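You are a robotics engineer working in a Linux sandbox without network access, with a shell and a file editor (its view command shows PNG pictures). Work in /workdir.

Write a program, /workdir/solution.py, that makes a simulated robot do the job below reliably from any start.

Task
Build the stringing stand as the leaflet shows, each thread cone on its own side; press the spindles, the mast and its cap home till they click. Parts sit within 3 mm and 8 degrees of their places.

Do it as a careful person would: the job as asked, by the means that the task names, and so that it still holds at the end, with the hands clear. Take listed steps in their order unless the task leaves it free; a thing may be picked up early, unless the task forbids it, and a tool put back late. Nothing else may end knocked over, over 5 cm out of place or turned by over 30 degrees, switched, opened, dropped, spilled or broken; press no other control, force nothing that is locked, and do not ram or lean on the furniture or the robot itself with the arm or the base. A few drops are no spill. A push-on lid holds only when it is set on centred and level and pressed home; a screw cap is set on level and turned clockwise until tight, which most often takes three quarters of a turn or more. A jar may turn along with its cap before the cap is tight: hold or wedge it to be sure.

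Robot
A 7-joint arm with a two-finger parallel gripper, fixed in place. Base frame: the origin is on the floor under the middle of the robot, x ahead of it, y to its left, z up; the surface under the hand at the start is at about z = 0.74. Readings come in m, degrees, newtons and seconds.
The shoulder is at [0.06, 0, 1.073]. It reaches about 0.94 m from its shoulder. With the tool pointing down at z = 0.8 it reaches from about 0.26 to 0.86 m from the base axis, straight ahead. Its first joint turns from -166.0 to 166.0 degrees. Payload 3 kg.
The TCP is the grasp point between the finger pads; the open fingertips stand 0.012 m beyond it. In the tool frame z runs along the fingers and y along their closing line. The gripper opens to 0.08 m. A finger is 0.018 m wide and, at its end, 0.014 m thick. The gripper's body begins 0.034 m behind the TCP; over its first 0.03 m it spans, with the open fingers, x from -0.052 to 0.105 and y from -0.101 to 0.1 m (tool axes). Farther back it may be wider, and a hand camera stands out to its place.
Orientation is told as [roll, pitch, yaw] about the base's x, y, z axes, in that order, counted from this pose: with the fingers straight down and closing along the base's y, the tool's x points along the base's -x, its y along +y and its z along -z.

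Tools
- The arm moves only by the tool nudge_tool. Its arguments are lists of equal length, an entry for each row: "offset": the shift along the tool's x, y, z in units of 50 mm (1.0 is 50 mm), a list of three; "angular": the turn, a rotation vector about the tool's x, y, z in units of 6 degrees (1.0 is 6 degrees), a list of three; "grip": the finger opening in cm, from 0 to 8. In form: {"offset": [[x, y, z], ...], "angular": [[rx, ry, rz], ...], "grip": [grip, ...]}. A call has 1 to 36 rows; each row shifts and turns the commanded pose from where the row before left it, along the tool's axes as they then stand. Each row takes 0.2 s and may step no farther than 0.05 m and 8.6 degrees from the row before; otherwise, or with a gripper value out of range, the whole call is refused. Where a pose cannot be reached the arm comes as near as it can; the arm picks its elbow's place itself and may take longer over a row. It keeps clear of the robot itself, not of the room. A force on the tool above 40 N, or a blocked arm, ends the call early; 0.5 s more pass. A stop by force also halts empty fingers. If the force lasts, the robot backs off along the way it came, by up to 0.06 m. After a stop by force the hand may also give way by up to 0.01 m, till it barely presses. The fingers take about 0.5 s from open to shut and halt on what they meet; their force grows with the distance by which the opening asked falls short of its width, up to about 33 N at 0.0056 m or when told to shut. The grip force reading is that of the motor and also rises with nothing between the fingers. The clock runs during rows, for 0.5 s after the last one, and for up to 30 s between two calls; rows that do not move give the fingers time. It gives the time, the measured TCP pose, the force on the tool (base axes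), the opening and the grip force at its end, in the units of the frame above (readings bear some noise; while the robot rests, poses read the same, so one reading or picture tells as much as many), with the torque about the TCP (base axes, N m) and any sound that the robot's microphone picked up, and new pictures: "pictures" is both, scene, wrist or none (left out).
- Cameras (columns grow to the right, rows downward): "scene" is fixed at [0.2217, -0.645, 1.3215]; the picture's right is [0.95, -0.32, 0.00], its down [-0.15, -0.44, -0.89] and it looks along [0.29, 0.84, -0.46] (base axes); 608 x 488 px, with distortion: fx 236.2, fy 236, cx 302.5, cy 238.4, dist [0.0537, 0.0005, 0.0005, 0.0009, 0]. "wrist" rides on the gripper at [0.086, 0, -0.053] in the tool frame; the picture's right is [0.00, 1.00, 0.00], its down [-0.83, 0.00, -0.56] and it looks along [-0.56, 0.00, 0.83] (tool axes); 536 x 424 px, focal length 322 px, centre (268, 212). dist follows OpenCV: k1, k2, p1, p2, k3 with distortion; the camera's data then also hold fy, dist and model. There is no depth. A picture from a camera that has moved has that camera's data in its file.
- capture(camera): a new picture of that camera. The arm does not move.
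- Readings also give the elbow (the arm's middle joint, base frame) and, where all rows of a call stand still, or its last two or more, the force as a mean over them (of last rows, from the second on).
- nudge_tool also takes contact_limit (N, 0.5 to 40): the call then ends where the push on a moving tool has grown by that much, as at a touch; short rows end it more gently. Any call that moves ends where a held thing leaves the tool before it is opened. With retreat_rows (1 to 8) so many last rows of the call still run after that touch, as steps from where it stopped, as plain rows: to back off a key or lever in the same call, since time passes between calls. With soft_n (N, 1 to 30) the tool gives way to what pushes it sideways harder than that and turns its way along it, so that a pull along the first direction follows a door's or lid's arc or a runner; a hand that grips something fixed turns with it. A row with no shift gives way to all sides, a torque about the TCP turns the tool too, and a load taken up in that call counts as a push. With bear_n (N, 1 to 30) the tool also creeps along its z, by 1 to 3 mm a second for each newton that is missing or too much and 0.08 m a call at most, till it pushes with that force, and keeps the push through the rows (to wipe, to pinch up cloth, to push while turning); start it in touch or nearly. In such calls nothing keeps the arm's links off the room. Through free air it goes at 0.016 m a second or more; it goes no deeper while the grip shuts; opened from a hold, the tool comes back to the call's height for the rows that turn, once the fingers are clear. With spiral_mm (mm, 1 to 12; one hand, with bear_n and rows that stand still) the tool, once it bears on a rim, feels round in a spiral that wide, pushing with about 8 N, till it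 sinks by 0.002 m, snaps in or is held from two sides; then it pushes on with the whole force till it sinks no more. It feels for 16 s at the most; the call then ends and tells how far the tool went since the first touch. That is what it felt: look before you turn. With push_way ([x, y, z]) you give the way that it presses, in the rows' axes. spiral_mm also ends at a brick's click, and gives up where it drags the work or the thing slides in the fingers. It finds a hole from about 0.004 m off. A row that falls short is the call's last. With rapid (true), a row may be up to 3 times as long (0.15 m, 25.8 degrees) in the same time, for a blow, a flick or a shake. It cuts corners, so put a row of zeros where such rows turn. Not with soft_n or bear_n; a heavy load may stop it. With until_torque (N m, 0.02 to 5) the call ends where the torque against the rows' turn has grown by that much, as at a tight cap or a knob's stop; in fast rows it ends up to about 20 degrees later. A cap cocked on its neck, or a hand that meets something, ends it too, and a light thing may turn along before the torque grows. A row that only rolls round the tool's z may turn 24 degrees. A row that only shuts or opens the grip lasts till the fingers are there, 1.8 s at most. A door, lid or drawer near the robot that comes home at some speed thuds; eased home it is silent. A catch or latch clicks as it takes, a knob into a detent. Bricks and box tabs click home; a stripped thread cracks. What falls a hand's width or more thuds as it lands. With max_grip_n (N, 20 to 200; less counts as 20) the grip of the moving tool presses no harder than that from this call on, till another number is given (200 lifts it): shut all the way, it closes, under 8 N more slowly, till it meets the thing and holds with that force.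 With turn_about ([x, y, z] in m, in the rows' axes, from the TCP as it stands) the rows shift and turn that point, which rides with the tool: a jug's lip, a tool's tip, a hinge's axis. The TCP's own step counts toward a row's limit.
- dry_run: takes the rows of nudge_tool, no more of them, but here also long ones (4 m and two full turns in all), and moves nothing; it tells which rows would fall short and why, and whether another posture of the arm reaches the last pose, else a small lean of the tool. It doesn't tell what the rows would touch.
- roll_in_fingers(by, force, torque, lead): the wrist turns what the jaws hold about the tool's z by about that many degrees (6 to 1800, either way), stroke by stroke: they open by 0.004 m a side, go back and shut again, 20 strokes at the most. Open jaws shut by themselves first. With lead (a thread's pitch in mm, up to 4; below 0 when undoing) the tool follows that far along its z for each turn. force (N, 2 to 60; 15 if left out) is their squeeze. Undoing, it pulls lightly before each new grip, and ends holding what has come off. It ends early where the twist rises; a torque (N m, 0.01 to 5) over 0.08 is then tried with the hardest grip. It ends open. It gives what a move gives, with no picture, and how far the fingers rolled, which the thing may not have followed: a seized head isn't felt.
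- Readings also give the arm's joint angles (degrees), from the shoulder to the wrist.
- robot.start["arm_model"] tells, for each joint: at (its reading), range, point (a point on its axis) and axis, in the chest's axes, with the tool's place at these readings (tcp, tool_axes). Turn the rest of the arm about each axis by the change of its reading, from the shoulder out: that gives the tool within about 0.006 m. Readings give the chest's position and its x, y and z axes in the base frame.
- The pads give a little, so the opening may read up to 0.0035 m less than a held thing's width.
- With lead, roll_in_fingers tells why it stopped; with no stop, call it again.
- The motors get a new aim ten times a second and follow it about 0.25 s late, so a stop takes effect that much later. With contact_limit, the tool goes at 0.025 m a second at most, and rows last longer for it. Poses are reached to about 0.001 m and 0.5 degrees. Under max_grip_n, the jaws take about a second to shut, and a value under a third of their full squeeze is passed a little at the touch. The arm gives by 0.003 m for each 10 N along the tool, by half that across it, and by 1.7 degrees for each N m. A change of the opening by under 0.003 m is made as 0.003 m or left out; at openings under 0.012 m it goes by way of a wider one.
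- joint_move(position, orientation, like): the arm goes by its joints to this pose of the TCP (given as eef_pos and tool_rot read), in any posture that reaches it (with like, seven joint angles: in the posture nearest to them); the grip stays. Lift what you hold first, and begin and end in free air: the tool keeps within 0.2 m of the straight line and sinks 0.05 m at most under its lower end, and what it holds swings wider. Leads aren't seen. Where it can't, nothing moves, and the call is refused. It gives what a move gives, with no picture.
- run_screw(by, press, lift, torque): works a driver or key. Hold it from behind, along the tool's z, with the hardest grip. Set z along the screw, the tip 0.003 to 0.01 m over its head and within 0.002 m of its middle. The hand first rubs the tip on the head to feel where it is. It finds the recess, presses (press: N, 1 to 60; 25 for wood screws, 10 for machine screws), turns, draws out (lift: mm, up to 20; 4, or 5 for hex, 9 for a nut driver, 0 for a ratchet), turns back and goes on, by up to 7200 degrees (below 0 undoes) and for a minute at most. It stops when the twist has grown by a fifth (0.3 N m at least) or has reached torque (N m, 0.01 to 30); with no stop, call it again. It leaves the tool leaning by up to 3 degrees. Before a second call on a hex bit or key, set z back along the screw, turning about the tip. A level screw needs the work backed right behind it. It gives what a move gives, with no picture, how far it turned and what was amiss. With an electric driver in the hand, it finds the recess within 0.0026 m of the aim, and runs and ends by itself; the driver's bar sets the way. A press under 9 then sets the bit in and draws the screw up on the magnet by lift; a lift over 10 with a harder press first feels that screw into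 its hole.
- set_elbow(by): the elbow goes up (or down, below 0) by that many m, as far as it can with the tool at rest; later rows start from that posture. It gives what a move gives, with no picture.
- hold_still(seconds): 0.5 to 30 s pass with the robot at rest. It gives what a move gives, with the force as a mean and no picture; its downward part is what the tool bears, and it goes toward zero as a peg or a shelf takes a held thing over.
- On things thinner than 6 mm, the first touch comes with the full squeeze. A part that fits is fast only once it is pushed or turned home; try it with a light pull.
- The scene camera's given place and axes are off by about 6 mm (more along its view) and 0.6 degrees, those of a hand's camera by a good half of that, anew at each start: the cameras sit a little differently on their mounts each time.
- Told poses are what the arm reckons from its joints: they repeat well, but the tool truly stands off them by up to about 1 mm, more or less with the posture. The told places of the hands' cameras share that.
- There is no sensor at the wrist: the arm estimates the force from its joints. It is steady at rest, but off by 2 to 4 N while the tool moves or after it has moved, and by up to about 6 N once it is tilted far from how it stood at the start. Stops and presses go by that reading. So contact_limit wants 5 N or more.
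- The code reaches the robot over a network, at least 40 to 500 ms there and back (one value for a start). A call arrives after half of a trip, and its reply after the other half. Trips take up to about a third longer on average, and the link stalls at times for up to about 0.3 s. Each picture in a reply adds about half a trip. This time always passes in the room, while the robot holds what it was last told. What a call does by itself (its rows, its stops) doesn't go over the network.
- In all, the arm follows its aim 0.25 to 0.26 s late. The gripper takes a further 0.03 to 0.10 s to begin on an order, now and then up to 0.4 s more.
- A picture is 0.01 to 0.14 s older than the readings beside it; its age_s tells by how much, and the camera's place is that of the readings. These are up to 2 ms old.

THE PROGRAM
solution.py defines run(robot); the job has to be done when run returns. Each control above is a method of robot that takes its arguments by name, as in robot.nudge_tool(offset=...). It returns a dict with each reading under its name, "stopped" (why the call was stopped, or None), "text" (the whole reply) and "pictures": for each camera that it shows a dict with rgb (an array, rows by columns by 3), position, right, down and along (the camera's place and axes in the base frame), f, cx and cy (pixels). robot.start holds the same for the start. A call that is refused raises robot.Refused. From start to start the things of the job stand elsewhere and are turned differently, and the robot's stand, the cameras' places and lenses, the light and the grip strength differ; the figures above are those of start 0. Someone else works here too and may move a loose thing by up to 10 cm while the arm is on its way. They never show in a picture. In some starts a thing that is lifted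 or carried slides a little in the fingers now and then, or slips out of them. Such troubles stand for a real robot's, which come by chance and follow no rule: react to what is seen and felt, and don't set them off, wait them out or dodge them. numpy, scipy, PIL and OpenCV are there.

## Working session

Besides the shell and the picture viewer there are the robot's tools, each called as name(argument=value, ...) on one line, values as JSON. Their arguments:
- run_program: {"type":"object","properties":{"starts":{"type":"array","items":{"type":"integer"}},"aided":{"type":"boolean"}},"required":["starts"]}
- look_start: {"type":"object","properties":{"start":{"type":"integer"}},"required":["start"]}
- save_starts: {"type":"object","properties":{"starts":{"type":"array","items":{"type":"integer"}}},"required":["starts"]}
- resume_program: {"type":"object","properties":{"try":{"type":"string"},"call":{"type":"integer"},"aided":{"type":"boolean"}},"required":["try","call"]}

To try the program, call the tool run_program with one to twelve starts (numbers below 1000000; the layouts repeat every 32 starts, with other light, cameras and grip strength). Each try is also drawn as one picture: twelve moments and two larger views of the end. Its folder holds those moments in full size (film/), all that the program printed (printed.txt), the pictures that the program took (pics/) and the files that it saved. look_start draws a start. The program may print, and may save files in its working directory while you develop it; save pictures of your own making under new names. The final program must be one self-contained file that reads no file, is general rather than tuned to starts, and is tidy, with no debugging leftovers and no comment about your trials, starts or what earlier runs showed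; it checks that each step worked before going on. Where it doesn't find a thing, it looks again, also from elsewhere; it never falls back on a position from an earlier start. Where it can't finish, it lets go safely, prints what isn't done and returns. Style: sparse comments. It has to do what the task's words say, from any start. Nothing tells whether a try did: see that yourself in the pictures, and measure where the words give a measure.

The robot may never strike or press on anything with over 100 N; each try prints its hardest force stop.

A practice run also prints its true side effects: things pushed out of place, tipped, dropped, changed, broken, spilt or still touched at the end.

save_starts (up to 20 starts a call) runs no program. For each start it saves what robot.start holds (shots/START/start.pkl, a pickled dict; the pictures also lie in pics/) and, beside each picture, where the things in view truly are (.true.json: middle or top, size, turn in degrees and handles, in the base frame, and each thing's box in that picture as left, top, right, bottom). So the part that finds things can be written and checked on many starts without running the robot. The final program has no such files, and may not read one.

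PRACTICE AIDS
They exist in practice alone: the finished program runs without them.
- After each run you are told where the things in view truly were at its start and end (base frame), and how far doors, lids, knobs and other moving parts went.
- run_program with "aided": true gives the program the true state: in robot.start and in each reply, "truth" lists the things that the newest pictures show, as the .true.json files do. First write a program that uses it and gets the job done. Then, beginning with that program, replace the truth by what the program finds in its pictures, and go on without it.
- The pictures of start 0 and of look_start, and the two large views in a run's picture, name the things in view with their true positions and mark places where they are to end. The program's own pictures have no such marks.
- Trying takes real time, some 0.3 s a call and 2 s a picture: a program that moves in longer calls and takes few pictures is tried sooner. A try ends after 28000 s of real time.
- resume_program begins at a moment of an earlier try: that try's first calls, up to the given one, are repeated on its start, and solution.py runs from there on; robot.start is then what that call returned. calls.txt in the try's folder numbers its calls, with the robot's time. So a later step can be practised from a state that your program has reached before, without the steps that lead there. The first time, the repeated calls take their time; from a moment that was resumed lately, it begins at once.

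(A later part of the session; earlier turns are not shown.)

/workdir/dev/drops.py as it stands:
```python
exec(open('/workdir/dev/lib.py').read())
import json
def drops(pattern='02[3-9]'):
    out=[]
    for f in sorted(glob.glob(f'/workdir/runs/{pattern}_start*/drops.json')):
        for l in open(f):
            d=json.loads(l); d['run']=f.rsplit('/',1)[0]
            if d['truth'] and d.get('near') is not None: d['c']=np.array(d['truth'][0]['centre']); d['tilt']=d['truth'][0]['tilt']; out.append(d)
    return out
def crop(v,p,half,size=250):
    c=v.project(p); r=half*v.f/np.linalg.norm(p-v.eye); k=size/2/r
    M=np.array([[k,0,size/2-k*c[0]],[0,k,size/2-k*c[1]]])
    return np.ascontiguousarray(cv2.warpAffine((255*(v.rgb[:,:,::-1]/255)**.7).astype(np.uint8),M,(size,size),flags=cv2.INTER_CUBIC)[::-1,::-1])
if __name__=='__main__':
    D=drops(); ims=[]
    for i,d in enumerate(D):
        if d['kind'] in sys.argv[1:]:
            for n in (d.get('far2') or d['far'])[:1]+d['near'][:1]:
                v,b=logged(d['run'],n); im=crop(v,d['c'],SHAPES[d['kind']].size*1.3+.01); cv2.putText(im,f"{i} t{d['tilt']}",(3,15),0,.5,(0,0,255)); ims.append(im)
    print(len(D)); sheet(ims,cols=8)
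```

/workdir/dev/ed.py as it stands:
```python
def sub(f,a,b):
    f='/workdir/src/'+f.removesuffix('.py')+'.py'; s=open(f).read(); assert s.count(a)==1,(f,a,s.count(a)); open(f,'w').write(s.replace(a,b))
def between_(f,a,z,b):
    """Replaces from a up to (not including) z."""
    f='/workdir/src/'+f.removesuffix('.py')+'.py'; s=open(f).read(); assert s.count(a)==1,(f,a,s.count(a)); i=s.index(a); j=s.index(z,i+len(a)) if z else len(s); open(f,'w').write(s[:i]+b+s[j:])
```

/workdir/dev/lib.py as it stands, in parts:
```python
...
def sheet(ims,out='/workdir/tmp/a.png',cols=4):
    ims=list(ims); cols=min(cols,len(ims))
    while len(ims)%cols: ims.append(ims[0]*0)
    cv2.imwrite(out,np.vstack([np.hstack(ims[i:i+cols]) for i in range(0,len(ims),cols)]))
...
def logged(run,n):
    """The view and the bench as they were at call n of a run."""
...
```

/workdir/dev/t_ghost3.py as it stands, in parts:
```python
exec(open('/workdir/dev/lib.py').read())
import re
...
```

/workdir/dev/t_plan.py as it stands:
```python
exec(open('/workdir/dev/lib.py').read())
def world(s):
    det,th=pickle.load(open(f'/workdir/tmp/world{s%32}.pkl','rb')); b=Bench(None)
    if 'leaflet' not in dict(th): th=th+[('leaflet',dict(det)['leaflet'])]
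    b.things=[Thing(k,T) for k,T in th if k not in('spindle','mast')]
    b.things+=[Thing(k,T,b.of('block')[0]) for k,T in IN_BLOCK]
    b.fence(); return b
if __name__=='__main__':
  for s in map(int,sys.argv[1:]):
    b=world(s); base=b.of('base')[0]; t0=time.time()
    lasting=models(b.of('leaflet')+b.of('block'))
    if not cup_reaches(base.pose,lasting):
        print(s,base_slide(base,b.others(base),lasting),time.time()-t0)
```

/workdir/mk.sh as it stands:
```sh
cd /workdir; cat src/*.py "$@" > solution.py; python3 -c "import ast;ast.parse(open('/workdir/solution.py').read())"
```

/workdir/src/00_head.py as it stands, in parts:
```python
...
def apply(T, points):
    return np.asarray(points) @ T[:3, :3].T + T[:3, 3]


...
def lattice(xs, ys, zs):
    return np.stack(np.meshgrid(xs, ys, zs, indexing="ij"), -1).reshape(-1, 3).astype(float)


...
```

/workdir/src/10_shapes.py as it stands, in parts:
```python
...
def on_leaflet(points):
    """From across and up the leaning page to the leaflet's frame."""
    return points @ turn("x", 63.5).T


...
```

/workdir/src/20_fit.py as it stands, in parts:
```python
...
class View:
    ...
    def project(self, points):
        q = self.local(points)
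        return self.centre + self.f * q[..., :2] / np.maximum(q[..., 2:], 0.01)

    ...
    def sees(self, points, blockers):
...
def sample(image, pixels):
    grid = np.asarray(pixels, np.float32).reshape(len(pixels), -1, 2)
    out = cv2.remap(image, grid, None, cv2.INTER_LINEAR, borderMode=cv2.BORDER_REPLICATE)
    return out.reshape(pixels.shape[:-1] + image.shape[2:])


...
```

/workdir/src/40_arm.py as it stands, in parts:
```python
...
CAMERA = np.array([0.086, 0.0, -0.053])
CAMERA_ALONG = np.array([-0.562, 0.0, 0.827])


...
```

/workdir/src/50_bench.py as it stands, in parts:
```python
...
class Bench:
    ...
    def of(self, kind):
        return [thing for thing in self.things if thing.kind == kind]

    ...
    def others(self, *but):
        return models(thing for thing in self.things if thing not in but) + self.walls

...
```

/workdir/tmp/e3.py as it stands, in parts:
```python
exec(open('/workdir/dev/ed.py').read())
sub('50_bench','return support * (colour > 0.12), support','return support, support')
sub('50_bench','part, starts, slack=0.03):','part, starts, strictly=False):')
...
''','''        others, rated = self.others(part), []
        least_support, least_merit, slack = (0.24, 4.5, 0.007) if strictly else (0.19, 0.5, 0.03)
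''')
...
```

View /workdir/tmp/a.png

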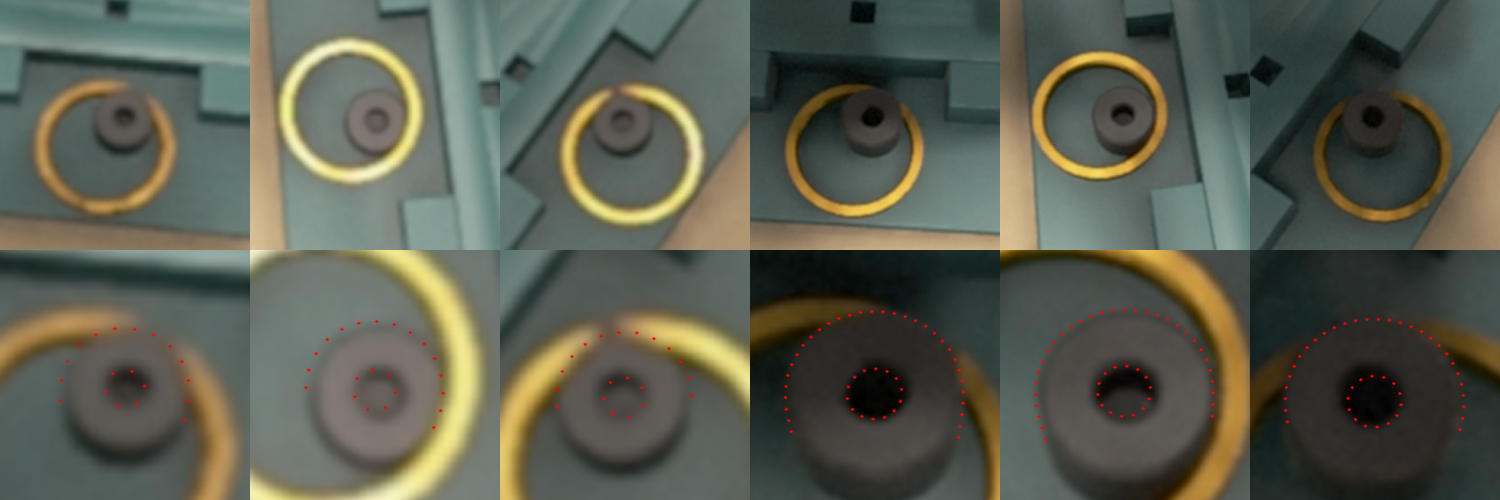

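```bash
cd /workdir && cat > tmp/e4.py <<'E'
exec(open('/workdir/dev/ed.py').read())
sub('50_bench','(0.24, 4.5, 0.007) if strictly else (0.19, 0.5, 0.03)','(0.24, 80 * part.shape.size, 0.007) if strictly else (0.18, 0, 0.03)')
E
python3 tmp/e4.py; OMP_NUM_THREADS=1 python3 dev/t_fall.py 0 22; grep -n "#675\|#457\|#345\|#53 " -A8 runs/028_start118/log.txt | cut -c1-200 | head -60
```

```text
22 cap 180 BAD True s0.26 m1 e7 t89 | 3 True s0.28 m4 e3 t72 5+6s
164:              #53 t159.2 x12 [0.4596, -0.0054, 0.7964] [0.0, 15.1, -0.4] F[0.3, -0.6, 1.3] w0.0 j3=-8.5 j5=4.4 stopped in row 10: the held thing left the tool; the commanded pose is now the measur
165-              !! Trouble travel it slipped in the fingers
166-  > recover it slipped in the fingers spindle for the lime cone
167-    #54 t161.1 x6 [0.4595, -0.0051, 0.8461] [0.0, 15.1, -0.3] F[0.5, -0.2, -0.9] w0.0 j3=-9.4 j5=1.8 
168-  > mount spindle for the lime cone
169-    > fetch spindle for the lime cone
170-      > make_room spindle for the lime cone
171-        > review arm[0.4596 -0.0053 0.7400 y179.8 t0.0]
172-          > retrace arm[0.4596 -0.0053 0.7400 y179.8 t0.0]
--
791:        #345 t993.0 x16 [0.4543, 0.0691, 0.9006] [0.1, 20.0, 23.1] F[-0.2, 0.6, 0.1] w0.0 j3=11.4 j5=-5.2 stopped in row 7: the held thing left the tool; the commanded pose is now the measured one
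792-        !! Trouble travel it slipped in the fingers
793-  > recover it slipped in the fingers seat for the violet cone
794-    #346 t994.9 x6 [0.4539, 0.0686, 0.9506] [0.0, 19.9, 23.2] F[0.4, 0.4, -0.7] w0.0 j3=11.4 j5=-3.6 
795-  > mount seat for the violet cone
796-    > fetch seat for the violet cone
797-      > make_room seat for the violet cone
798-        > review arm[0.4590 -0.0051 0.7399 y179.2 t0.0]
799-          > retrace arm[0.4590 -0.0051 0.7399 y179.2 t0.0]
--
1034:        #457 t1266.2 x23 [0.7384, 0.0366, 0.9736] [0.0, 14.7, 71.2] F[0.3, 1.3, -1.5] w0.0 j3=9.2 j5=-19.4 stopped in row 10: the held thing left the tool; the commanded pose is now the measured 
1035-        !! Trouble travel it slipped in the fingers
1036-  > recover it slipped in the fingers violet cone
1037-    #458 t1268.1 x6 [0.7385, 0.0366, 1.024] [0.0, 14.8, 71.2] F[1.4, 1.0, -2.2] w0.0 j3=9.5 j5=-18.6 
1038-  > mount violet cone
1039-    > fetch violet cone
1040-      > make_room violet cone
1041-        > review arm[0.4591 -0.0050 0.7401 y-0.8 t0.0]
1042-          > retrace arm[0.4591 -0.0050 0.7401 y-0.8 t0.0]
--
1457:        #675 t1867.3 x4 [0.4597, 0.019, 0.7867] [0.2, 24.7, -0.6] F[0.6, -0.9, -1.0] w0.0 j3=11.6 j5=-4.2 stopped in row 4: the held thing left the tool; the commanded pose is now the measured on
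1458-        !! Trouble pick it slipped in the fingers
1459-  > recover it slipped in the fingers guide arm
1460-    #676 t1869.2 x6 [0.4595, 0.0192, 0.8375] [0.2, 24.6, -0.6] F[-0.2, -0.1, -2.1] w0.0 j3=12.6 j5=-1.9 
1461-  > mount guide arm
1462-    > fetch guide arm
1463-      > make_room guide arm
1464-      choose guide arm -> (arm[0.4598 0.0190 0.7400 y-0.7 t0.0] (0.4598 0.0190 0.7569 y-0.7 p25.0)) s0.78
1465-      > review arm[0.4598 0.0190 0.7400 y-0.7 t0.0]
```

```bash
cd /workdir && sh mk.sh && python3 - <<'E'
import ast,re,collections
s=open('solution.py').read(); t=ast.parse(s)
names=[n.name for n in ast.walk(t) if isinstance(n,(ast.FunctionDef,ast.ClassDef))]
names+=[x.id for n in t.body if isinstance(n,ast.Assign) for tt in n.targets for x in ast.walk(tt) if isinstance(x,ast.Name)]
names+=[a.asname or a.name for n in t.body if isinstance(n,(ast.Import,ast.ImportFrom)) for a in n.names]
for n in set(names):
    if len(re.findall(r'\b'+n+r'\b',s))<2: print('unused',n)
print(max(map(len,s.splitlines())),len(s.splitlines()))
print([ (i+1,len(l)) for i,l in enumerate(s.splitlines()) if len(l)>128])
E
grep -n "#" solution.py | grep -v '^\d*:# ---' | cut -c1-170; sh mk.sh dev/wrap.py
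```

```text
unused run
unused CAMERA_ALONG
133 1834
[(600, 129), (666, 130), (691, 130), (1274, 131), (1381, 131), (1537, 132), (1756, 133)]
33:# ---------------------------------------------------------------- geometry
171:# ---------------------------------------------------------------- the things, each with its foot at the origin
222:# Log colour against the table's (red less green, blue less green, brightness) and how far it may stray.
238:# The tilts at which a part can come to rest.
272:# ---------------------------------------------------------------- pictures and edge fitting
460:# ---------------------------------------------------------------- finding things
626:# ---------------------------------------------------------------- reach and clearance
656:        # The elbow yields a little, so the wrist swings as if the forearm were flatter.
807:# ---------------------------------------------------------------- the arm
894:# ---------------------------------------------------------------- what stands where
1038:        # The leaflet's white margin looks like a rod that lies in front of it.
1125:# ---------------------------------------------------------------- choosing grips
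1127:# The width between the pads, the height of the grip, and how far the fingertips keep above the foot.
1135:# The tilts at which a part may be let go: it settles upright, or on its side.
1139:# A part's place on the base, how far above it the part enters, where it is let go, and whether it clicks.
1147:# The leaflet's steps. Seen from the cup's side, the lime cone stands on the left.
1253:        # Next to an obstacle the hand stands aside, and one finger draws the bar in.
1305:        # The grip holds against the twist only while the base also slides along.
1357:# ---------------------------------------------------------------- the job
1362:# Offsets along and across the camera's line of sight at which a part is tried in turn.
1409:    # ---- moving and looking
1507:    # ---- taking and putting down
1524:        # A thin part that lies flat is taken as low as the fingertips get.
1552:            # How the long mast lay tells its lean in the fingers better than a picture does.
1615:            # A slight upward pull keeps the hand from pressing the base onto the table.
1665:    # ---- mounting
grep: warning: stray \ before d
```

run_program(starts=[128,129,130,131,132,133,134,135,136,137,138,139])

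```text
start 128: the program ran to its end; ended at 581 s after 259 calls; force stops 0; side effects: none; picture: runs/029_start128/film.png
truly, at the start (base frame, m): stringing stand base middle [0.532, 0.428, 0.753], turned 35.0 degrees; cone seat middle [0.422, 0.239, 0.751], turned -130.0 degrees; lime thread cone middle [0.418, 0.554, 0.798], turned 134.0 degrees; cone seat middle [0.268, 0.363, 0.751], turned 162.0 degrees; violet thread cone middle [0.468, 0.678, 0.798], turned 0.0 degrees; thread guide arm middle [0.699, 0.092, 0.746], turned -65.0 degrees; small bead cup middle [0.217, 0.615, 0.753], turned 33.0 degrees; cone spindle middle [0.681, 0.312, 0.803], turned -27.0 degrees; cone spindle middle [0.73, 0.288, 0.803], turned -27.0 degrees; square mast middle [0.779, 0.263, 0.85], turned -27.0 degrees; mast cap middle [0.607, 0.248, 0.75], turned -69.0 degrees
truly, at the end (base frame, m): stringing stand base middle [0.532, 0.428, 0.753], turned 35.0 degrees; lime thread cone middle [0.463, 0.406, 0.835], turned 122.0 degrees; violet thread cone middle [0.579, 0.484, 0.835], turned -88.0 degrees; thread guide arm middle [0.52, 0.444, 0.932], turned 35.0 degrees; small bead cup middle [0.553, 0.399, 0.761], turned 2.0 degrees; square mast middle [0.521, 0.444, 0.849], turned -146.0 degrees; mast cap middle [0.521, 0.444, 0.948], turned -38.0 degrees; stringing stand leaflet middle [0.826, 0.493, 0.873], turned -46.0 degrees; spindle block middle [0.73, 0.288, 0.754], turned -27.0 degrees
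The stand is built.
259 calls 59 pics 984s cpu 143s

start 129: the program ran to its end; ended at 667 s after 278 calls; force stops 0; side effects: none; picture: runs/029_start129/film.png
truly, at the start (base frame, m): stringing stand base middle [0.413, 0.42, 0.753], turned 87.0 degrees; cone seat middle [0.512, 0.608, 0.751], turned 144.0 degrees; lime thread cone middle [0.467, 0.799, 0.798], turned -106.0 degrees; cone seat middle [0.233, 0.618, 0.751], turned -130.0 degrees; violet thread cone middle [0.36, 0.67, 0.798], turned -1.0 degrees; thread guide arm middle [0.513, 0.185, 0.746], turned -79.0 degrees; small bead cup middle [0.076, 0.707, 0.753], turned 139.0 degrees; cone spindle middle [0.678, 0.361, 0.803], turned -48.0 degrees; cone spindle middle [0.714, 0.321, 0.803], turned -48.0 degrees; square mast middle [0.751, 0.28, 0.85], turned -48.0 degrees; mast cap middle [0.584, 0.489, 0.75], turned -127.0 degrees; spindle block middle [0.714, 0.321, 0.754], turned -48.0 degrees
truly, at the end (base frame, m): stringing stand base middle [0.413, 0.42, 0.753], turned 87.0 degrees; lime thread cone middle [0.389, 0.352, 0.835], turned 94.0 degrees; violet thread cone middle [0.398, 0.492, 0.835], turned -59.0 degrees; thread guide arm middle [0.393, 0.422, 0.932], turned -94.0 degrees; small bead cup middle [0.448, 0.418, 0.761], turned -51.0 degrees; square mast middle [0.393, 0.421, 0.849], turned -93.0 degrees; mast cap middle [0.393, 0.421, 0.948], turned -117.0 degrees
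#102 travel: it slipped in the fingers
The stand is built.
278 calls 66 pics 1054s cpu 161s

start 130: the program ran to its end; ended at 487 s after 251 calls; force stops 0; side effects: none; picture: runs/029_start130/film.png
truly, at the start (base frame, m): stringing stand base middle [0.631, -0.009, 0.753], turned -92.0 degrees; cone seat middle [0.659, 0.476, 0.751], turned -166.0 degrees; lime thread cone middle [0.763, 0.261, 0.798], turned 159.0 degrees; cone seat middle [0.781, 0.09, 0.751], turned 177.0 degrees; violet thread cone middle [0.471, -0.048, 0.798], turned -13.0 degrees; thread guide arm middle [0.442, -0.295, 0.746], turned 154.0 degrees; small bead cup middle [0.63, 0.298, 0.753], turned 137.0 degrees; cone spindle middle [0.679, -0.213, 0.803], turned -99.0 degrees; cone spindle middle [0.671, -0.267, 0.803], turned -99.0 degrees; square mast middle [0.663, -0.321, 0.85], turned -99.0 degrees; mast cap middle [0.525, 0.184, 0.75], turned -110.0 degrees
truly, at the end (base frame, m): stringing stand base middle [0.631, -0.009, 0.753], turned -92.0 degrees; cone seat middle [0.654, 0.061, 0.777], turned 78.0 degrees; lime thread cone middle [0.656, 0.061, 0.835], turned 78.0 degrees; violet thread cone middle [0.65, -0.079, 0.835], turned 16.0 degrees; thread guide arm middle [0.652, -0.009, 0.932], turned -92.0 degrees; small bead cup middle [0.596, -0.007, 0.761], turned 36.0 degrees; square mast middle [0.651, -0.01, 0.849], turned -92.0 degrees; mast cap middle [0.651, -0.01, 0.948], turned -85.0 degrees
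The stand is built.
251 calls 58 pics 911s cpu 136s

start 131: the program ran to its end; ended at 572 s after 282 calls; force stops 0; side effects: none; picture: runs/029_start131/film.png
truly, at the start (base frame, m): stringing stand base middle [0.554, 0.399, 0.753], turned -42.0 degrees; cone seat middle [0.294, 0.455, 0.751], turned 134.0 degrees; lime thread cone middle [0.499, 0.662, 0.798], turned 48.0 degrees; cone seat middle [0.398, 0.326, 0.751], turned 26.0 degrees; violet thread cone middle [0.407, 0.529, 0.798], turned -50.0 degrees; thread guide arm middle [0.49, 0.18, 0.746], turned -104.0 degrees; small bead cup middle [0.447, 0.741, 0.753], turned -14.0 degrees; cone spindle middle [0.716, 0.316, 0.803], turned -35.0 degrees; cone spindle middle [0.761, 0.284, 0.803], turned -35.0 degrees; square mast middle [0.805, 0.253, 0.85], turned -35.0 degrees; mast cap middle [0.348, 0.401, 0.75], turned 92.0 degrees
truly, at the end (base frame, m): stringing stand base middle [0.554, 0.399, 0.753], turned -42.0 degrees; cone seat middle [0.619, 0.366, 0.777], turned 71.0 degrees; lime thread cone middle [0.516, 0.461, 0.835], turned -78.0 degrees; cone seat middle [0.515, 0.461, 0.777], turned 52.0 degrees; violet thread cone middle [0.619, 0.365, 0.835], turned -122.0 degrees; thread guide arm middle [0.567, 0.414, 0.932], turned -42.0 degrees; small bead cup middle [0.531, 0.373, 0.761], turned -26.0 degrees; square mast middle [0.567, 0.413, 0.849], turned -133.0 degrees; mast cap middle [0.567, 0.413, 0.948], turned 167.0 degrees
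#101 travel: it slipped in the fingers
The stand is built.
282 calls 67 pics 1032s cpu 156s

start 132: the program ran to its end; ended at 980 s after 357 calls; force stops 0; side effects: none; picture: runs/029_start132/film.png
truly, at the start (base frame, m): stringing stand base middle [0.605, 0.004, 0.753], turned -85.0 degrees; cone seat middle [0.517, 0.175, 0.751], turned -15.0 degrees; lime thread cone middle [0.701, 0.188, 0.798], turned 26.0 degrees; cone seat middle [0.769, 0.437, 0.751], turned -54.0 degrees; violet thread cone middle [0.484, 0.32, 0.798], turned 99.0 degrees; thread guide arm middle [0.476, -0.014, 0.746], turned 107.0 degrees; small bead cup middle [0.534, 0.438, 0.753], turned 44.0 degrees; cone spindle middle [0.581, -0.222, 0.803], turned -107.0 degrees; cone spindle middle [0.565, -0.275, 0.803], turned -107.0 degrees; square mast middle [0.548, -0.327, 0.85], turned -107.0 degrees; mast cap middle [0.679, -0.272, 0.75], turned -156.0 degrees
truly, at the end (base frame, m): stringing stand base middle [0.605, 0.004, 0.753], turned -85.0 degrees; lime thread cone middle [0.619, 0.075, 0.835], turned 20.0 degrees; violet thread cone middle [0.632, -0.064, 0.835], turned 25.0 degrees; thread guide arm middle [0.625, 0.005, 0.932], turned -85.0 degrees; small bead cup middle [0.57, 0.001, 0.761], turned -67.0 degrees; square mast middle [0.625, 0.006, 0.849], turned 95.0 degrees; mast cap middle [0.625, 0.006, 0.948], turned -59.0 degrees
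#164 travel: it slipped in the fingers
#190 travel: it slipped in the fingers
The stand is built.
357 calls 88 pics 1358s cpu 325s

start 133: the program ran to its end; ended at 494 s after 254 calls; force stops 0; side effects: none; picture: runs/029_start133/film.png
truly, at the start (base frame, m): stringing stand base middle [0.667, -0.155, 0.753], turned 84.0 degrees; cone seat middle [0.439, -0.192, 0.751], turned 85.0 degrees; lime thread cone middle [0.637, 0.275, 0.798], turned -29.0 degrees; cone seat middle [0.532, 0.025, 0.751], turned -81.0 degrees; violet thread cone middle [0.76, 0.159, 0.798], turned -113.0 degrees; thread guide arm middle [0.573, -0.37, 0.746], turned 168.0 degrees; small bead cup middle [0.538, 0.15, 0.753], turned 149.0 degrees; cone spindle middle [0.727, -0.33, 0.803], turned -94.0 degrees; cone spindle middle [0.724, -0.385, 0.803], turned -94.0 degrees; square mast middle [0.72, -0.44, 0.85], turned -94.0 degrees; mast cap middle [0.553, -0.072, 0.75], turned -175.0 degrees
truly, at the end (base frame, m): stringing stand base middle [0.667, -0.155, 0.753], turned 84.0 degrees; cone seat middle [0.639, -0.222, 0.777], turned 80.0 degrees; lime thread cone middle [0.64, -0.222, 0.835], turned -75.0 degrees; cone seat middle [0.655, -0.082, 0.777], turned -32.0 degrees; violet thread cone middle [0.656, -0.082, 0.835], turned -152.0 degrees; thread guide arm middle [0.647, -0.152, 0.932], turned -97.0 degrees; small bead cup middle [0.701, -0.159, 0.761], turned -140.0 degrees; square mast middle [0.647, -0.152, 0.849], turned 174.0 degrees; mast cap middle [0.647, -0.152, 0.948], turned 143.0 degrees
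The stand is built.
254 calls 58 pics 922s cpu 138s

start 134: the program ran to its end; ended at 577 s after 268 calls; force stops 0; side effects: none; picture: runs/029_start134/film.png
truly, at the start (base frame, m): stringing stand base middle [0.533, 0.406, 0.753], turned -49.0 degrees; cone seat middle [0.425, 0.724, 0.751], turned 169.0 degrees; lime thread cone middle [0.244, 0.604, 0.798], turned 154.0 degrees; cone seat middle [0.384, 0.629, 0.751], turned -28.0 degrees; violet thread cone middle [0.627, 0.5, 0.798], turned -1.0 degrees; thread guide arm middle [0.787, 0.41, 0.746], turned -31.0 degrees; small bead cup middle [0.361, 0.265, 0.753], turned 49.0 degrees; cone spindle middle [0.744, 0.289, 0.803], turned -47.0 degrees; cone spindle middle [0.781, 0.249, 0.803], turned -47.0 degrees; square mast middle [0.818, 0.208, 0.85], turned -47.0 degrees; mast cap middle [0.524, 0.244, 0.75], turned -26.0 degrees
truly, at the end (base frame, m): stringing stand base middle [0.533, 0.406, 0.753], turned -49.0 degrees; cone seat middle [0.594, 0.367, 0.777], turned 19.0 degrees; lime thread cone middle [0.502, 0.473, 0.835], turned 128.0 degrees; cone seat middle [0.502, 0.472, 0.777], turned -44.0 degrees; violet thread cone middle [0.594, 0.366, 0.835], turned -74.0 degrees; thread guide arm middle [0.548, 0.419, 0.932], turned -50.0 degrees; small bead cup middle [0.507, 0.383, 0.761], turned -42.0 degrees; square mast middle [0.548, 0.419, 0.849], turned -139.0 degrees; mast cap middle [0.548, 0.419, 0.948], turned 77.0 degrees
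The stand is built.
268 calls 62 pics 989s cpu 144s

start 135: the program ran to its end; ended at 658 s after 270 calls; force stops 0; side effects: none; picture: runs/029_start135/film.png
truly, at the start (base frame, m): stringing stand base middle [0.58, 0.368, 0.753], turned -45.0 degrees; cone seat middle [0.526, 0.207, 0.751], turned -126.0 degrees; lime thread cone middle [0.336, 0.395, 0.798], turned -8.0 degrees; cone seat middle [0.392, 0.305, 0.751], turned -118.0 degrees; violet thread cone middle [0.359, 0.538, 0.798], turned -134.0 degrees; thread guide arm middle [0.648, 0.156, 0.746], turned -114.0 degrees; small bead cup middle [0.199, 0.569, 0.753], turned 86.0 degrees; cone spindle middle [0.796, 0.272, 0.803], turned -17.0 degrees; cone spindle middle [0.849, 0.256, 0.803], turned -17.0 degrees; square mast middle [0.901, 0.24, 0.85], turned -17.0 degrees; mast cap middle [0.669, 0.517, 0.75], turned -4.0 degrees
truly, at the end (base frame, m): stringing stand base middle [0.58, 0.368, 0.753], turned -45.0 degrees; lime thread cone middle [0.545, 0.432, 0.835], turned -22.0 degrees; violet thread cone middle [0.643, 0.332, 0.835], turned 171.0 degrees; thread guide arm middle [0.594, 0.382, 0.932], turned -45.0 degrees; small bead cup middle [0.555, 0.343, 0.761], turned -22.0 degrees; square mast middle [0.594, 0.382, 0.849], turned -45.0 degrees; mast cap middle [0.594, 0.382, 0.948], turned -104.0 degrees
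The stand is built.
270 calls 63 pics 1016s cpu 142s

start 136: the program ran to its end; ended at 503 s after 245 calls; force stops 0; side effects: none; picture: runs/029_start136/film.png
truly, at the start (base frame, m): stringing stand base middle [0.651, -0.092, 0.753], turned -102.0 degrees; cone seat middle [0.727, 0.094, 0.751], turned 26.0 degrees; lime thread cone middle [0.63, 0.172, 0.798], turned -178.0 degrees; cone seat middle [0.699, 0.313, 0.751], turned -41.0 degrees; violet thread cone middle [0.429, 0.061, 0.798], turned 0.0 degrees; thread guide arm middle [0.431, -0.108, 0.746], turned -54.0 degrees; small bead cup middle [0.48, 0.269, 0.753], turned -180.0 degrees; cone spindle middle [0.733, -0.278, 0.803], turned -86.0 degrees; cone spindle middle [0.737, -0.333, 0.803], turned -86.0 degrees; square mast middle [0.741, -0.388, 0.85], turned -86.0 degrees; mast cap middle [0.53, -0.047, 0.75], turned 11.0 degrees
truly, at the end (base frame, m): stringing stand base middle [0.651, -0.092, 0.753], turned -102.0 degrees; lime thread cone middle [0.685, -0.029, 0.835], turned 162.0 degrees; violet thread cone middle [0.657, -0.165, 0.835], turned -2.0 degrees; thread guide arm middle [0.671, -0.096, 0.932], turned 78.0 degrees; small bead cup middle [0.617, -0.085, 0.761], turned 42.0 degrees; square mast middle [0.671, -0.096, 0.849], turned 168.0 degrees; mast cap middle [0.671, -0.096, 0.948], turned 68.0 degrees
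#89 take_hold: it is not where it was
The stand is built.
245 calls 60 pics 934s cpu 141s

start 137: the program ran to its end; ended at 506 s after 259 calls; force stops 0; side effects: none; picture: runs/029_start137/film.png
truly, at the start (base frame, m): stringing stand base middle [0.687, 0.204, 0.753], turned 68.0 degrees; cone seat middle [0.494, 0.137, 0.751], turned 148.0 degrees; lime thread cone middle [0.647, 0.418, 0.798], turned -88.0 degrees; cone seat middle [0.7, 0.569, 0.751], turned -47.0 degrees; violet thread cone middle [0.502, 0.372, 0.798], turned -79.0 degrees; thread guide arm middle [0.52, -0.042, 0.746], turned -52.0 degrees; small bead cup middle [0.514, 0.515, 0.753], turned -24.0 degrees; cone spindle middle [0.679, -0.057, 0.803], turned -89.0 degrees; cone spindle middle [0.68, -0.112, 0.803], turned -89.0 degrees; square mast middle [0.681, -0.167, 0.85], turned -89.0 degrees; mast cap middle [0.813, -0.089, 0.75], turned 23.0 degrees
truly, at the end (base frame, m): stringing stand base middle [0.687, 0.204, 0.753], turned 68.0 degrees; lime thread cone middle [0.641, 0.147, 0.835], turned -139.0 degrees; violet thread cone middle [0.694, 0.277, 0.835], turned -83.0 degrees; thread guide arm middle [0.667, 0.212, 0.932], turned 68.0 degrees; small bead cup middle [0.719, 0.191, 0.761], turned 15.0 degrees; square mast middle [0.668, 0.212, 0.849], turned -22.0 degrees; mast cap middle [0.668, 0.212, 0.948], turned 169.0 degrees; stringing stand leaflet middle [0.944, 0.172, 0.873], turned -99.0 degrees
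#181 take_hold: it is not where it was
The stand is built.
259 calls 61 pics 927s cpu 139s

start 138: the program ran to its end; ended at 816 s after 359 calls; force stops 0; side effects: none; picture: runs/029_start138/film.png
truly, at the start (base frame, m): stringing stand base middle [0.503, -0.446, 0.753], turned -126.0 degrees; cone seat middle [0.27, -0.366, 0.751], turned -122.0 degrees; lime thread cone middle [0.523, -0.148, 0.798], turned -72.0 degrees; cone seat middle [0.596, -0.257, 0.751], turned -156.0 degrees; violet thread cone middle [0.417, -0.261, 0.798], turned 173.0 degrees; thread guide arm middle [0.194, -0.593, 0.746], turned -124.0 degrees; small bead cup middle [0.724, -0.467, 0.753], turned -168.0 degrees; cone spindle middle [0.354, -0.61, 0.803], turned -136.0 degrees; cone spindle middle [0.314, -0.648, 0.803], turned -136.0 degrees; square mast middle [0.274, -0.686, 0.85], turned -136.0 degrees; mast cap middle [0.434, -0.627, 0.75], turned 156.0 degrees
truly, at the end (base frame, m): stringing stand base middle [0.503, -0.446, 0.753], turned -126.0 degrees; lime thread cone middle [0.562, -0.401, 0.835], turned -92.0 degrees; violet thread cone middle [0.478, -0.515, 0.835], turned 134.0 degrees; thread guide arm middle [0.519, -0.458, 0.932], turned 53.0 degrees; small bead cup middle [0.475, -0.426, 0.761], turned -105.0 degrees; square mast middle [0.52, -0.458, 0.849], turned -127.0 degrees; mast cap middle [0.52, -0.458, 0.948], turned 23.0 degrees; stringing stand leaflet middle [0.539, -0.725, 0.873], turned -133.0 degrees
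#34 travel: it slipped in the fingers
#213 take_hold: it is not where it was
The stand is built.
359 calls 90 pics 1267s cpu 243s

start 139: the program ran to its end; ended at 588 s after 262 calls; force stops 0; side effects: none; picture: runs/029_start139/film.png
truly, at the start (base frame, m): stringing stand base middle [0.455, -0.127, 0.753], turned 169.0 degrees; cone seat middle [0.615, 0.058, 0.751], turned -63.0 degrees; lime thread cone middle [0.597, 0.196, 0.798], turned 86.0 degrees; cone seat middle [0.459, 0.042, 0.751], turned 167.0 degrees; violet thread cone middle [0.545, 0.33, 0.798], turned 36.0 degrees; thread guide arm middle [0.629, -0.357, 0.746], turned -87.0 degrees; small bead cup middle [0.46, 0.177, 0.753], turned 114.0 degrees; cone spindle middle [0.51, -0.263, 0.803], turned -86.0 degrees; cone spindle middle [0.514, -0.318, 0.803], turned -86.0 degrees; square mast middle [0.517, -0.373, 0.85], turned -86.0 degrees; mast cap middle [0.729, -0.049, 0.75], turned -46.0 degrees; spindle block middle [0.514, -0.318, 0.754], turned -86.0 degrees
truly, at the end (base frame, m): stringing stand base middle [0.455, -0.127, 0.753], turned 169.0 degrees; cone seat middle [0.52, -0.16, 0.777], turned -46.0 degrees; lime thread cone middle [0.519, -0.16, 0.835], turned 23.0 degrees; cone seat middle [0.382, -0.133, 0.777], turned 121.0 degrees; violet thread cone middle [0.383, -0.133, 0.835], turned -21.0 degrees; thread guide arm middle [0.451, -0.146, 0.932], turned -11.0 degrees; small bead cup middle [0.462, -0.093, 0.761], turned 149.0 degrees; square mast middle [0.451, -0.147, 0.849], turned -101.0 degrees; mast cap middle [0.451, -0.147, 0.948], turned -63.0 degrees; spindle block middle [0.514, -0.318, 0.754], turned -86.0 degrees
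The stand is built.
262 calls 62 pics 959s cpu 137s
```

```bash
cd /workdir && ls runs/029_start128 | grep -v "^v[0-9]" ; cat dev/leaf3.py | head -30; head -c 600 runs/029_start128/printed.txt
```

```text
calls.txt
film
film.png
log.txt
pics
printed.txt
solution.py
exec(open('/workdir/dev/t_plan.py').read().split("if __name__")[0])
ims=[]
for s in range(32,64):
    V,tr=survey(s); b=world(s); table=table_colour(V[:3]); L=b.of('leaflet')[0]
    best=None
    for v in V:
        sup,T=refine(v,'leaflet',L.pose,b.others(L),slack=.01)
        page=lattice(np.linspace(.03,.175,290),np.linspace(.095,.005,180),0); P=apply(T,on_leaflet(page))
        sc=v.sees(P[::37],b.others(L)).mean()*sup
        if best is None or sc>best[0]: best=(sc,v,P)
    im=sample(best[1].rgb,best[1].project(best[2]).reshape(290,180,2)).transpose(1,0,2)[:,:,::-1].astype(np.uint8).copy()
    cv2.putText(im,str(s%32),(2,18),0,.6,(0,0,255),2); ims.append(im)
sheet(ims,cols=6)
The stand is built.
259 calls 59 pics 984s cpu 143s
```

```bash
cd /workdir && cat > dev/leaf4.py <<'E'
exec(open('/workdir/dev/lib.py').read())
import os
ims=[]
for run in sorted(glob.glob(f'/workdir/runs/{sys.argv[1]}_start*')):
    ns=sorted(int(os.path.basename(p)[1:-4]) for p in glob.glob(run+'/v*.pkl')); best=None
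    for n in ns[7:40]:
        v,b=logged(run,n)
        if not b.of('leaflet'): continue
        L=b.of('leaflet')[0]
        page=lattice(np.linspace(.03,.175,290),np.linspace(.095,.005,180),0); P=apply(L.pose,on_leaflet(page))
        u=v.project(P[[0,179,-1,-180]]); sc=v.sees(P[::137],b.others(L)).mean()**4*cv2.contourArea(u.astype(np.float32))**.3
        if best is None or sc>best[0]: best=(sc,v,P)
    im=sample(best[1].rgb,best[1].project(best[2]).reshape(290,180,2)).transpose(1,0,2)[:,:,::-1]
    im=(255*(im/255)**.6).astype(np.uint8).copy()
    cv2.putText(im,run.split('start')[1],(2,18),0,.6,(0,0,255),2); ims.append(im)
sheet(ims,cols=4)
E
OMP_NUM_THREADS=1 python3 dev/leaf4.py 029
```

```text
(no output)
```

View /workdir/tmp/a.png

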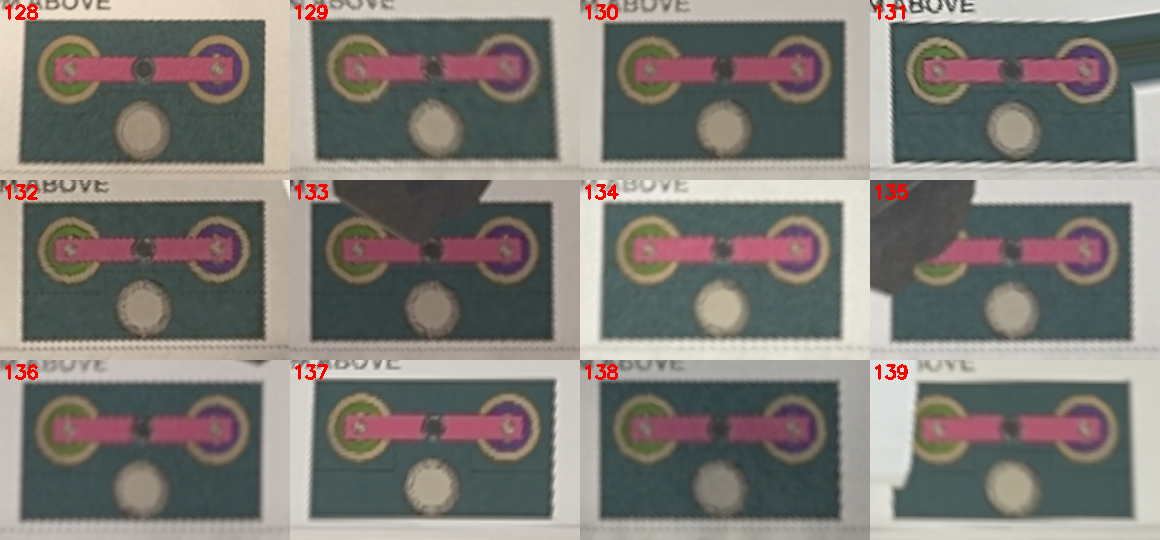

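View /workdir/runs/029_start132/film.png

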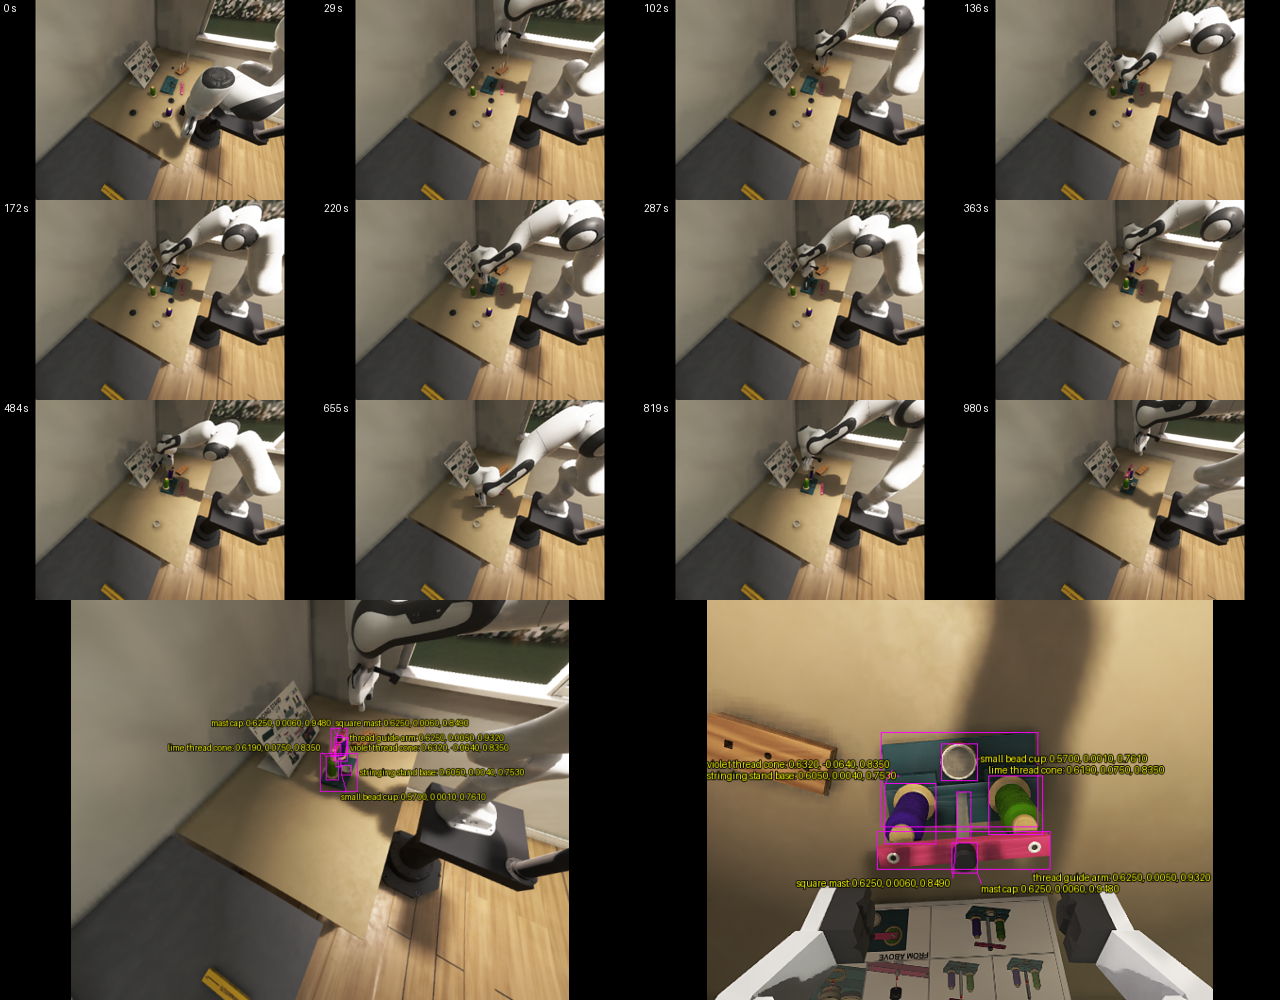

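```bash
cd /workdir && grep -l CAMERA_ALONG dev/*.py; cat > tmp/e5.py <<'E'
exec(open('/workdir/dev/ed.py').read())
sub('40_arm','CAMERA_ALONG = np.array([-0.562, 0.0, 0.827])\n','')
E
python3 tmp/e5.py; sh mk.sh; awk 'length>124{print FILENAME":"FNR": "$0}' src/*.py
```

```text
src/10_shapes.py:43:                  [circle(0.0092, 0.0186), circle(0.0037, 0, n=12)], lattice([-0.004, 0.004], [-0.004, 0.004], [0.006, 0.013])),
src/30_find.py:143:     v, _ = fit_edges(lambda v: [(view, shape, changed(v), blockers) for view in views], [0.005] * 3 + [8] * 3, (5, 4, 3, 2, 1.5))
src/40_arm.py:42:     centres = np.stack([corner, wrist, wrist + 0.06 * side, wrist - 0.06 * side, wrist - 0.1 * forearm, wrist - 0.2 * forearm], 1)
src/40_arm.py:67:         centres = solid.middle + lattice(*[np.linspace(-span, span, int(np.ceil(1.5 * span / size - 0.2)) + 1) for span in spans])
src/50_bench.py:69:         """The share of a thing that this picture should show, its merit there, and its pose. Riders are told in its frame."""
src/50_bench.py:121:             thing.place = max((self.judge(view, thing.kind, U, others, riders) for U in (T, thing.pose)), key=lambda f: f[1])[2]
src/50_bench.py:125:         """How well these pictures together bear out a part's own outline at this pose, and its merit against other poses."""
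src/50_bench.py:227:         better, place = max((fit_in_hand(view, part.shape, start, 3) for start in slid_places(view, part.shape, part.place)),
src/60_plan.py:75:     return frame((0, -aside, 0)) @ place, min(GRIPS[kind].width + SPARE + 2 * abs(aside) + 0.02 * np.linalg.norm(skew), 0.08)
src/60_plan.py:152:             for side in [costs] if tilt_of(thing.pose) < 4 else [np.where(towards == way, costs, np.inf) for way in (True, False)]:
src/60_plan.py:218:     return any(can_stand(held_by(tool_at(grasp), part.kind, part.pose)[0]) for _, grasp in grasp_options(part, obstacles, True))
src/70_job.py:27:         stack = np.array([overlook(min(radius(point), 0.76), bearing(point), point[2] + up, 15, yaw) for up in (0.13, 0.19, 0.25)])
src/70_job.py:36:         for r, by, pitch in ((0.42, 0, 25), (0.42, 30, 25), (0.42, -25, 25), (0.66, -20, 10), (0.66, 20, 10), (0.5, 45, 15))]
src/70_job.py:183:         tops = [apply(host.pose, host.shape.high)[2] for host in self.bench.on(self.base) if apart(host.middle, part.middle) < 0.01]
src/70_job.py:402:         if not self.shows(bench.look(), part) and not any(self.shows(view, part) for view in self.views_from(lookouts(part.middle))):
```

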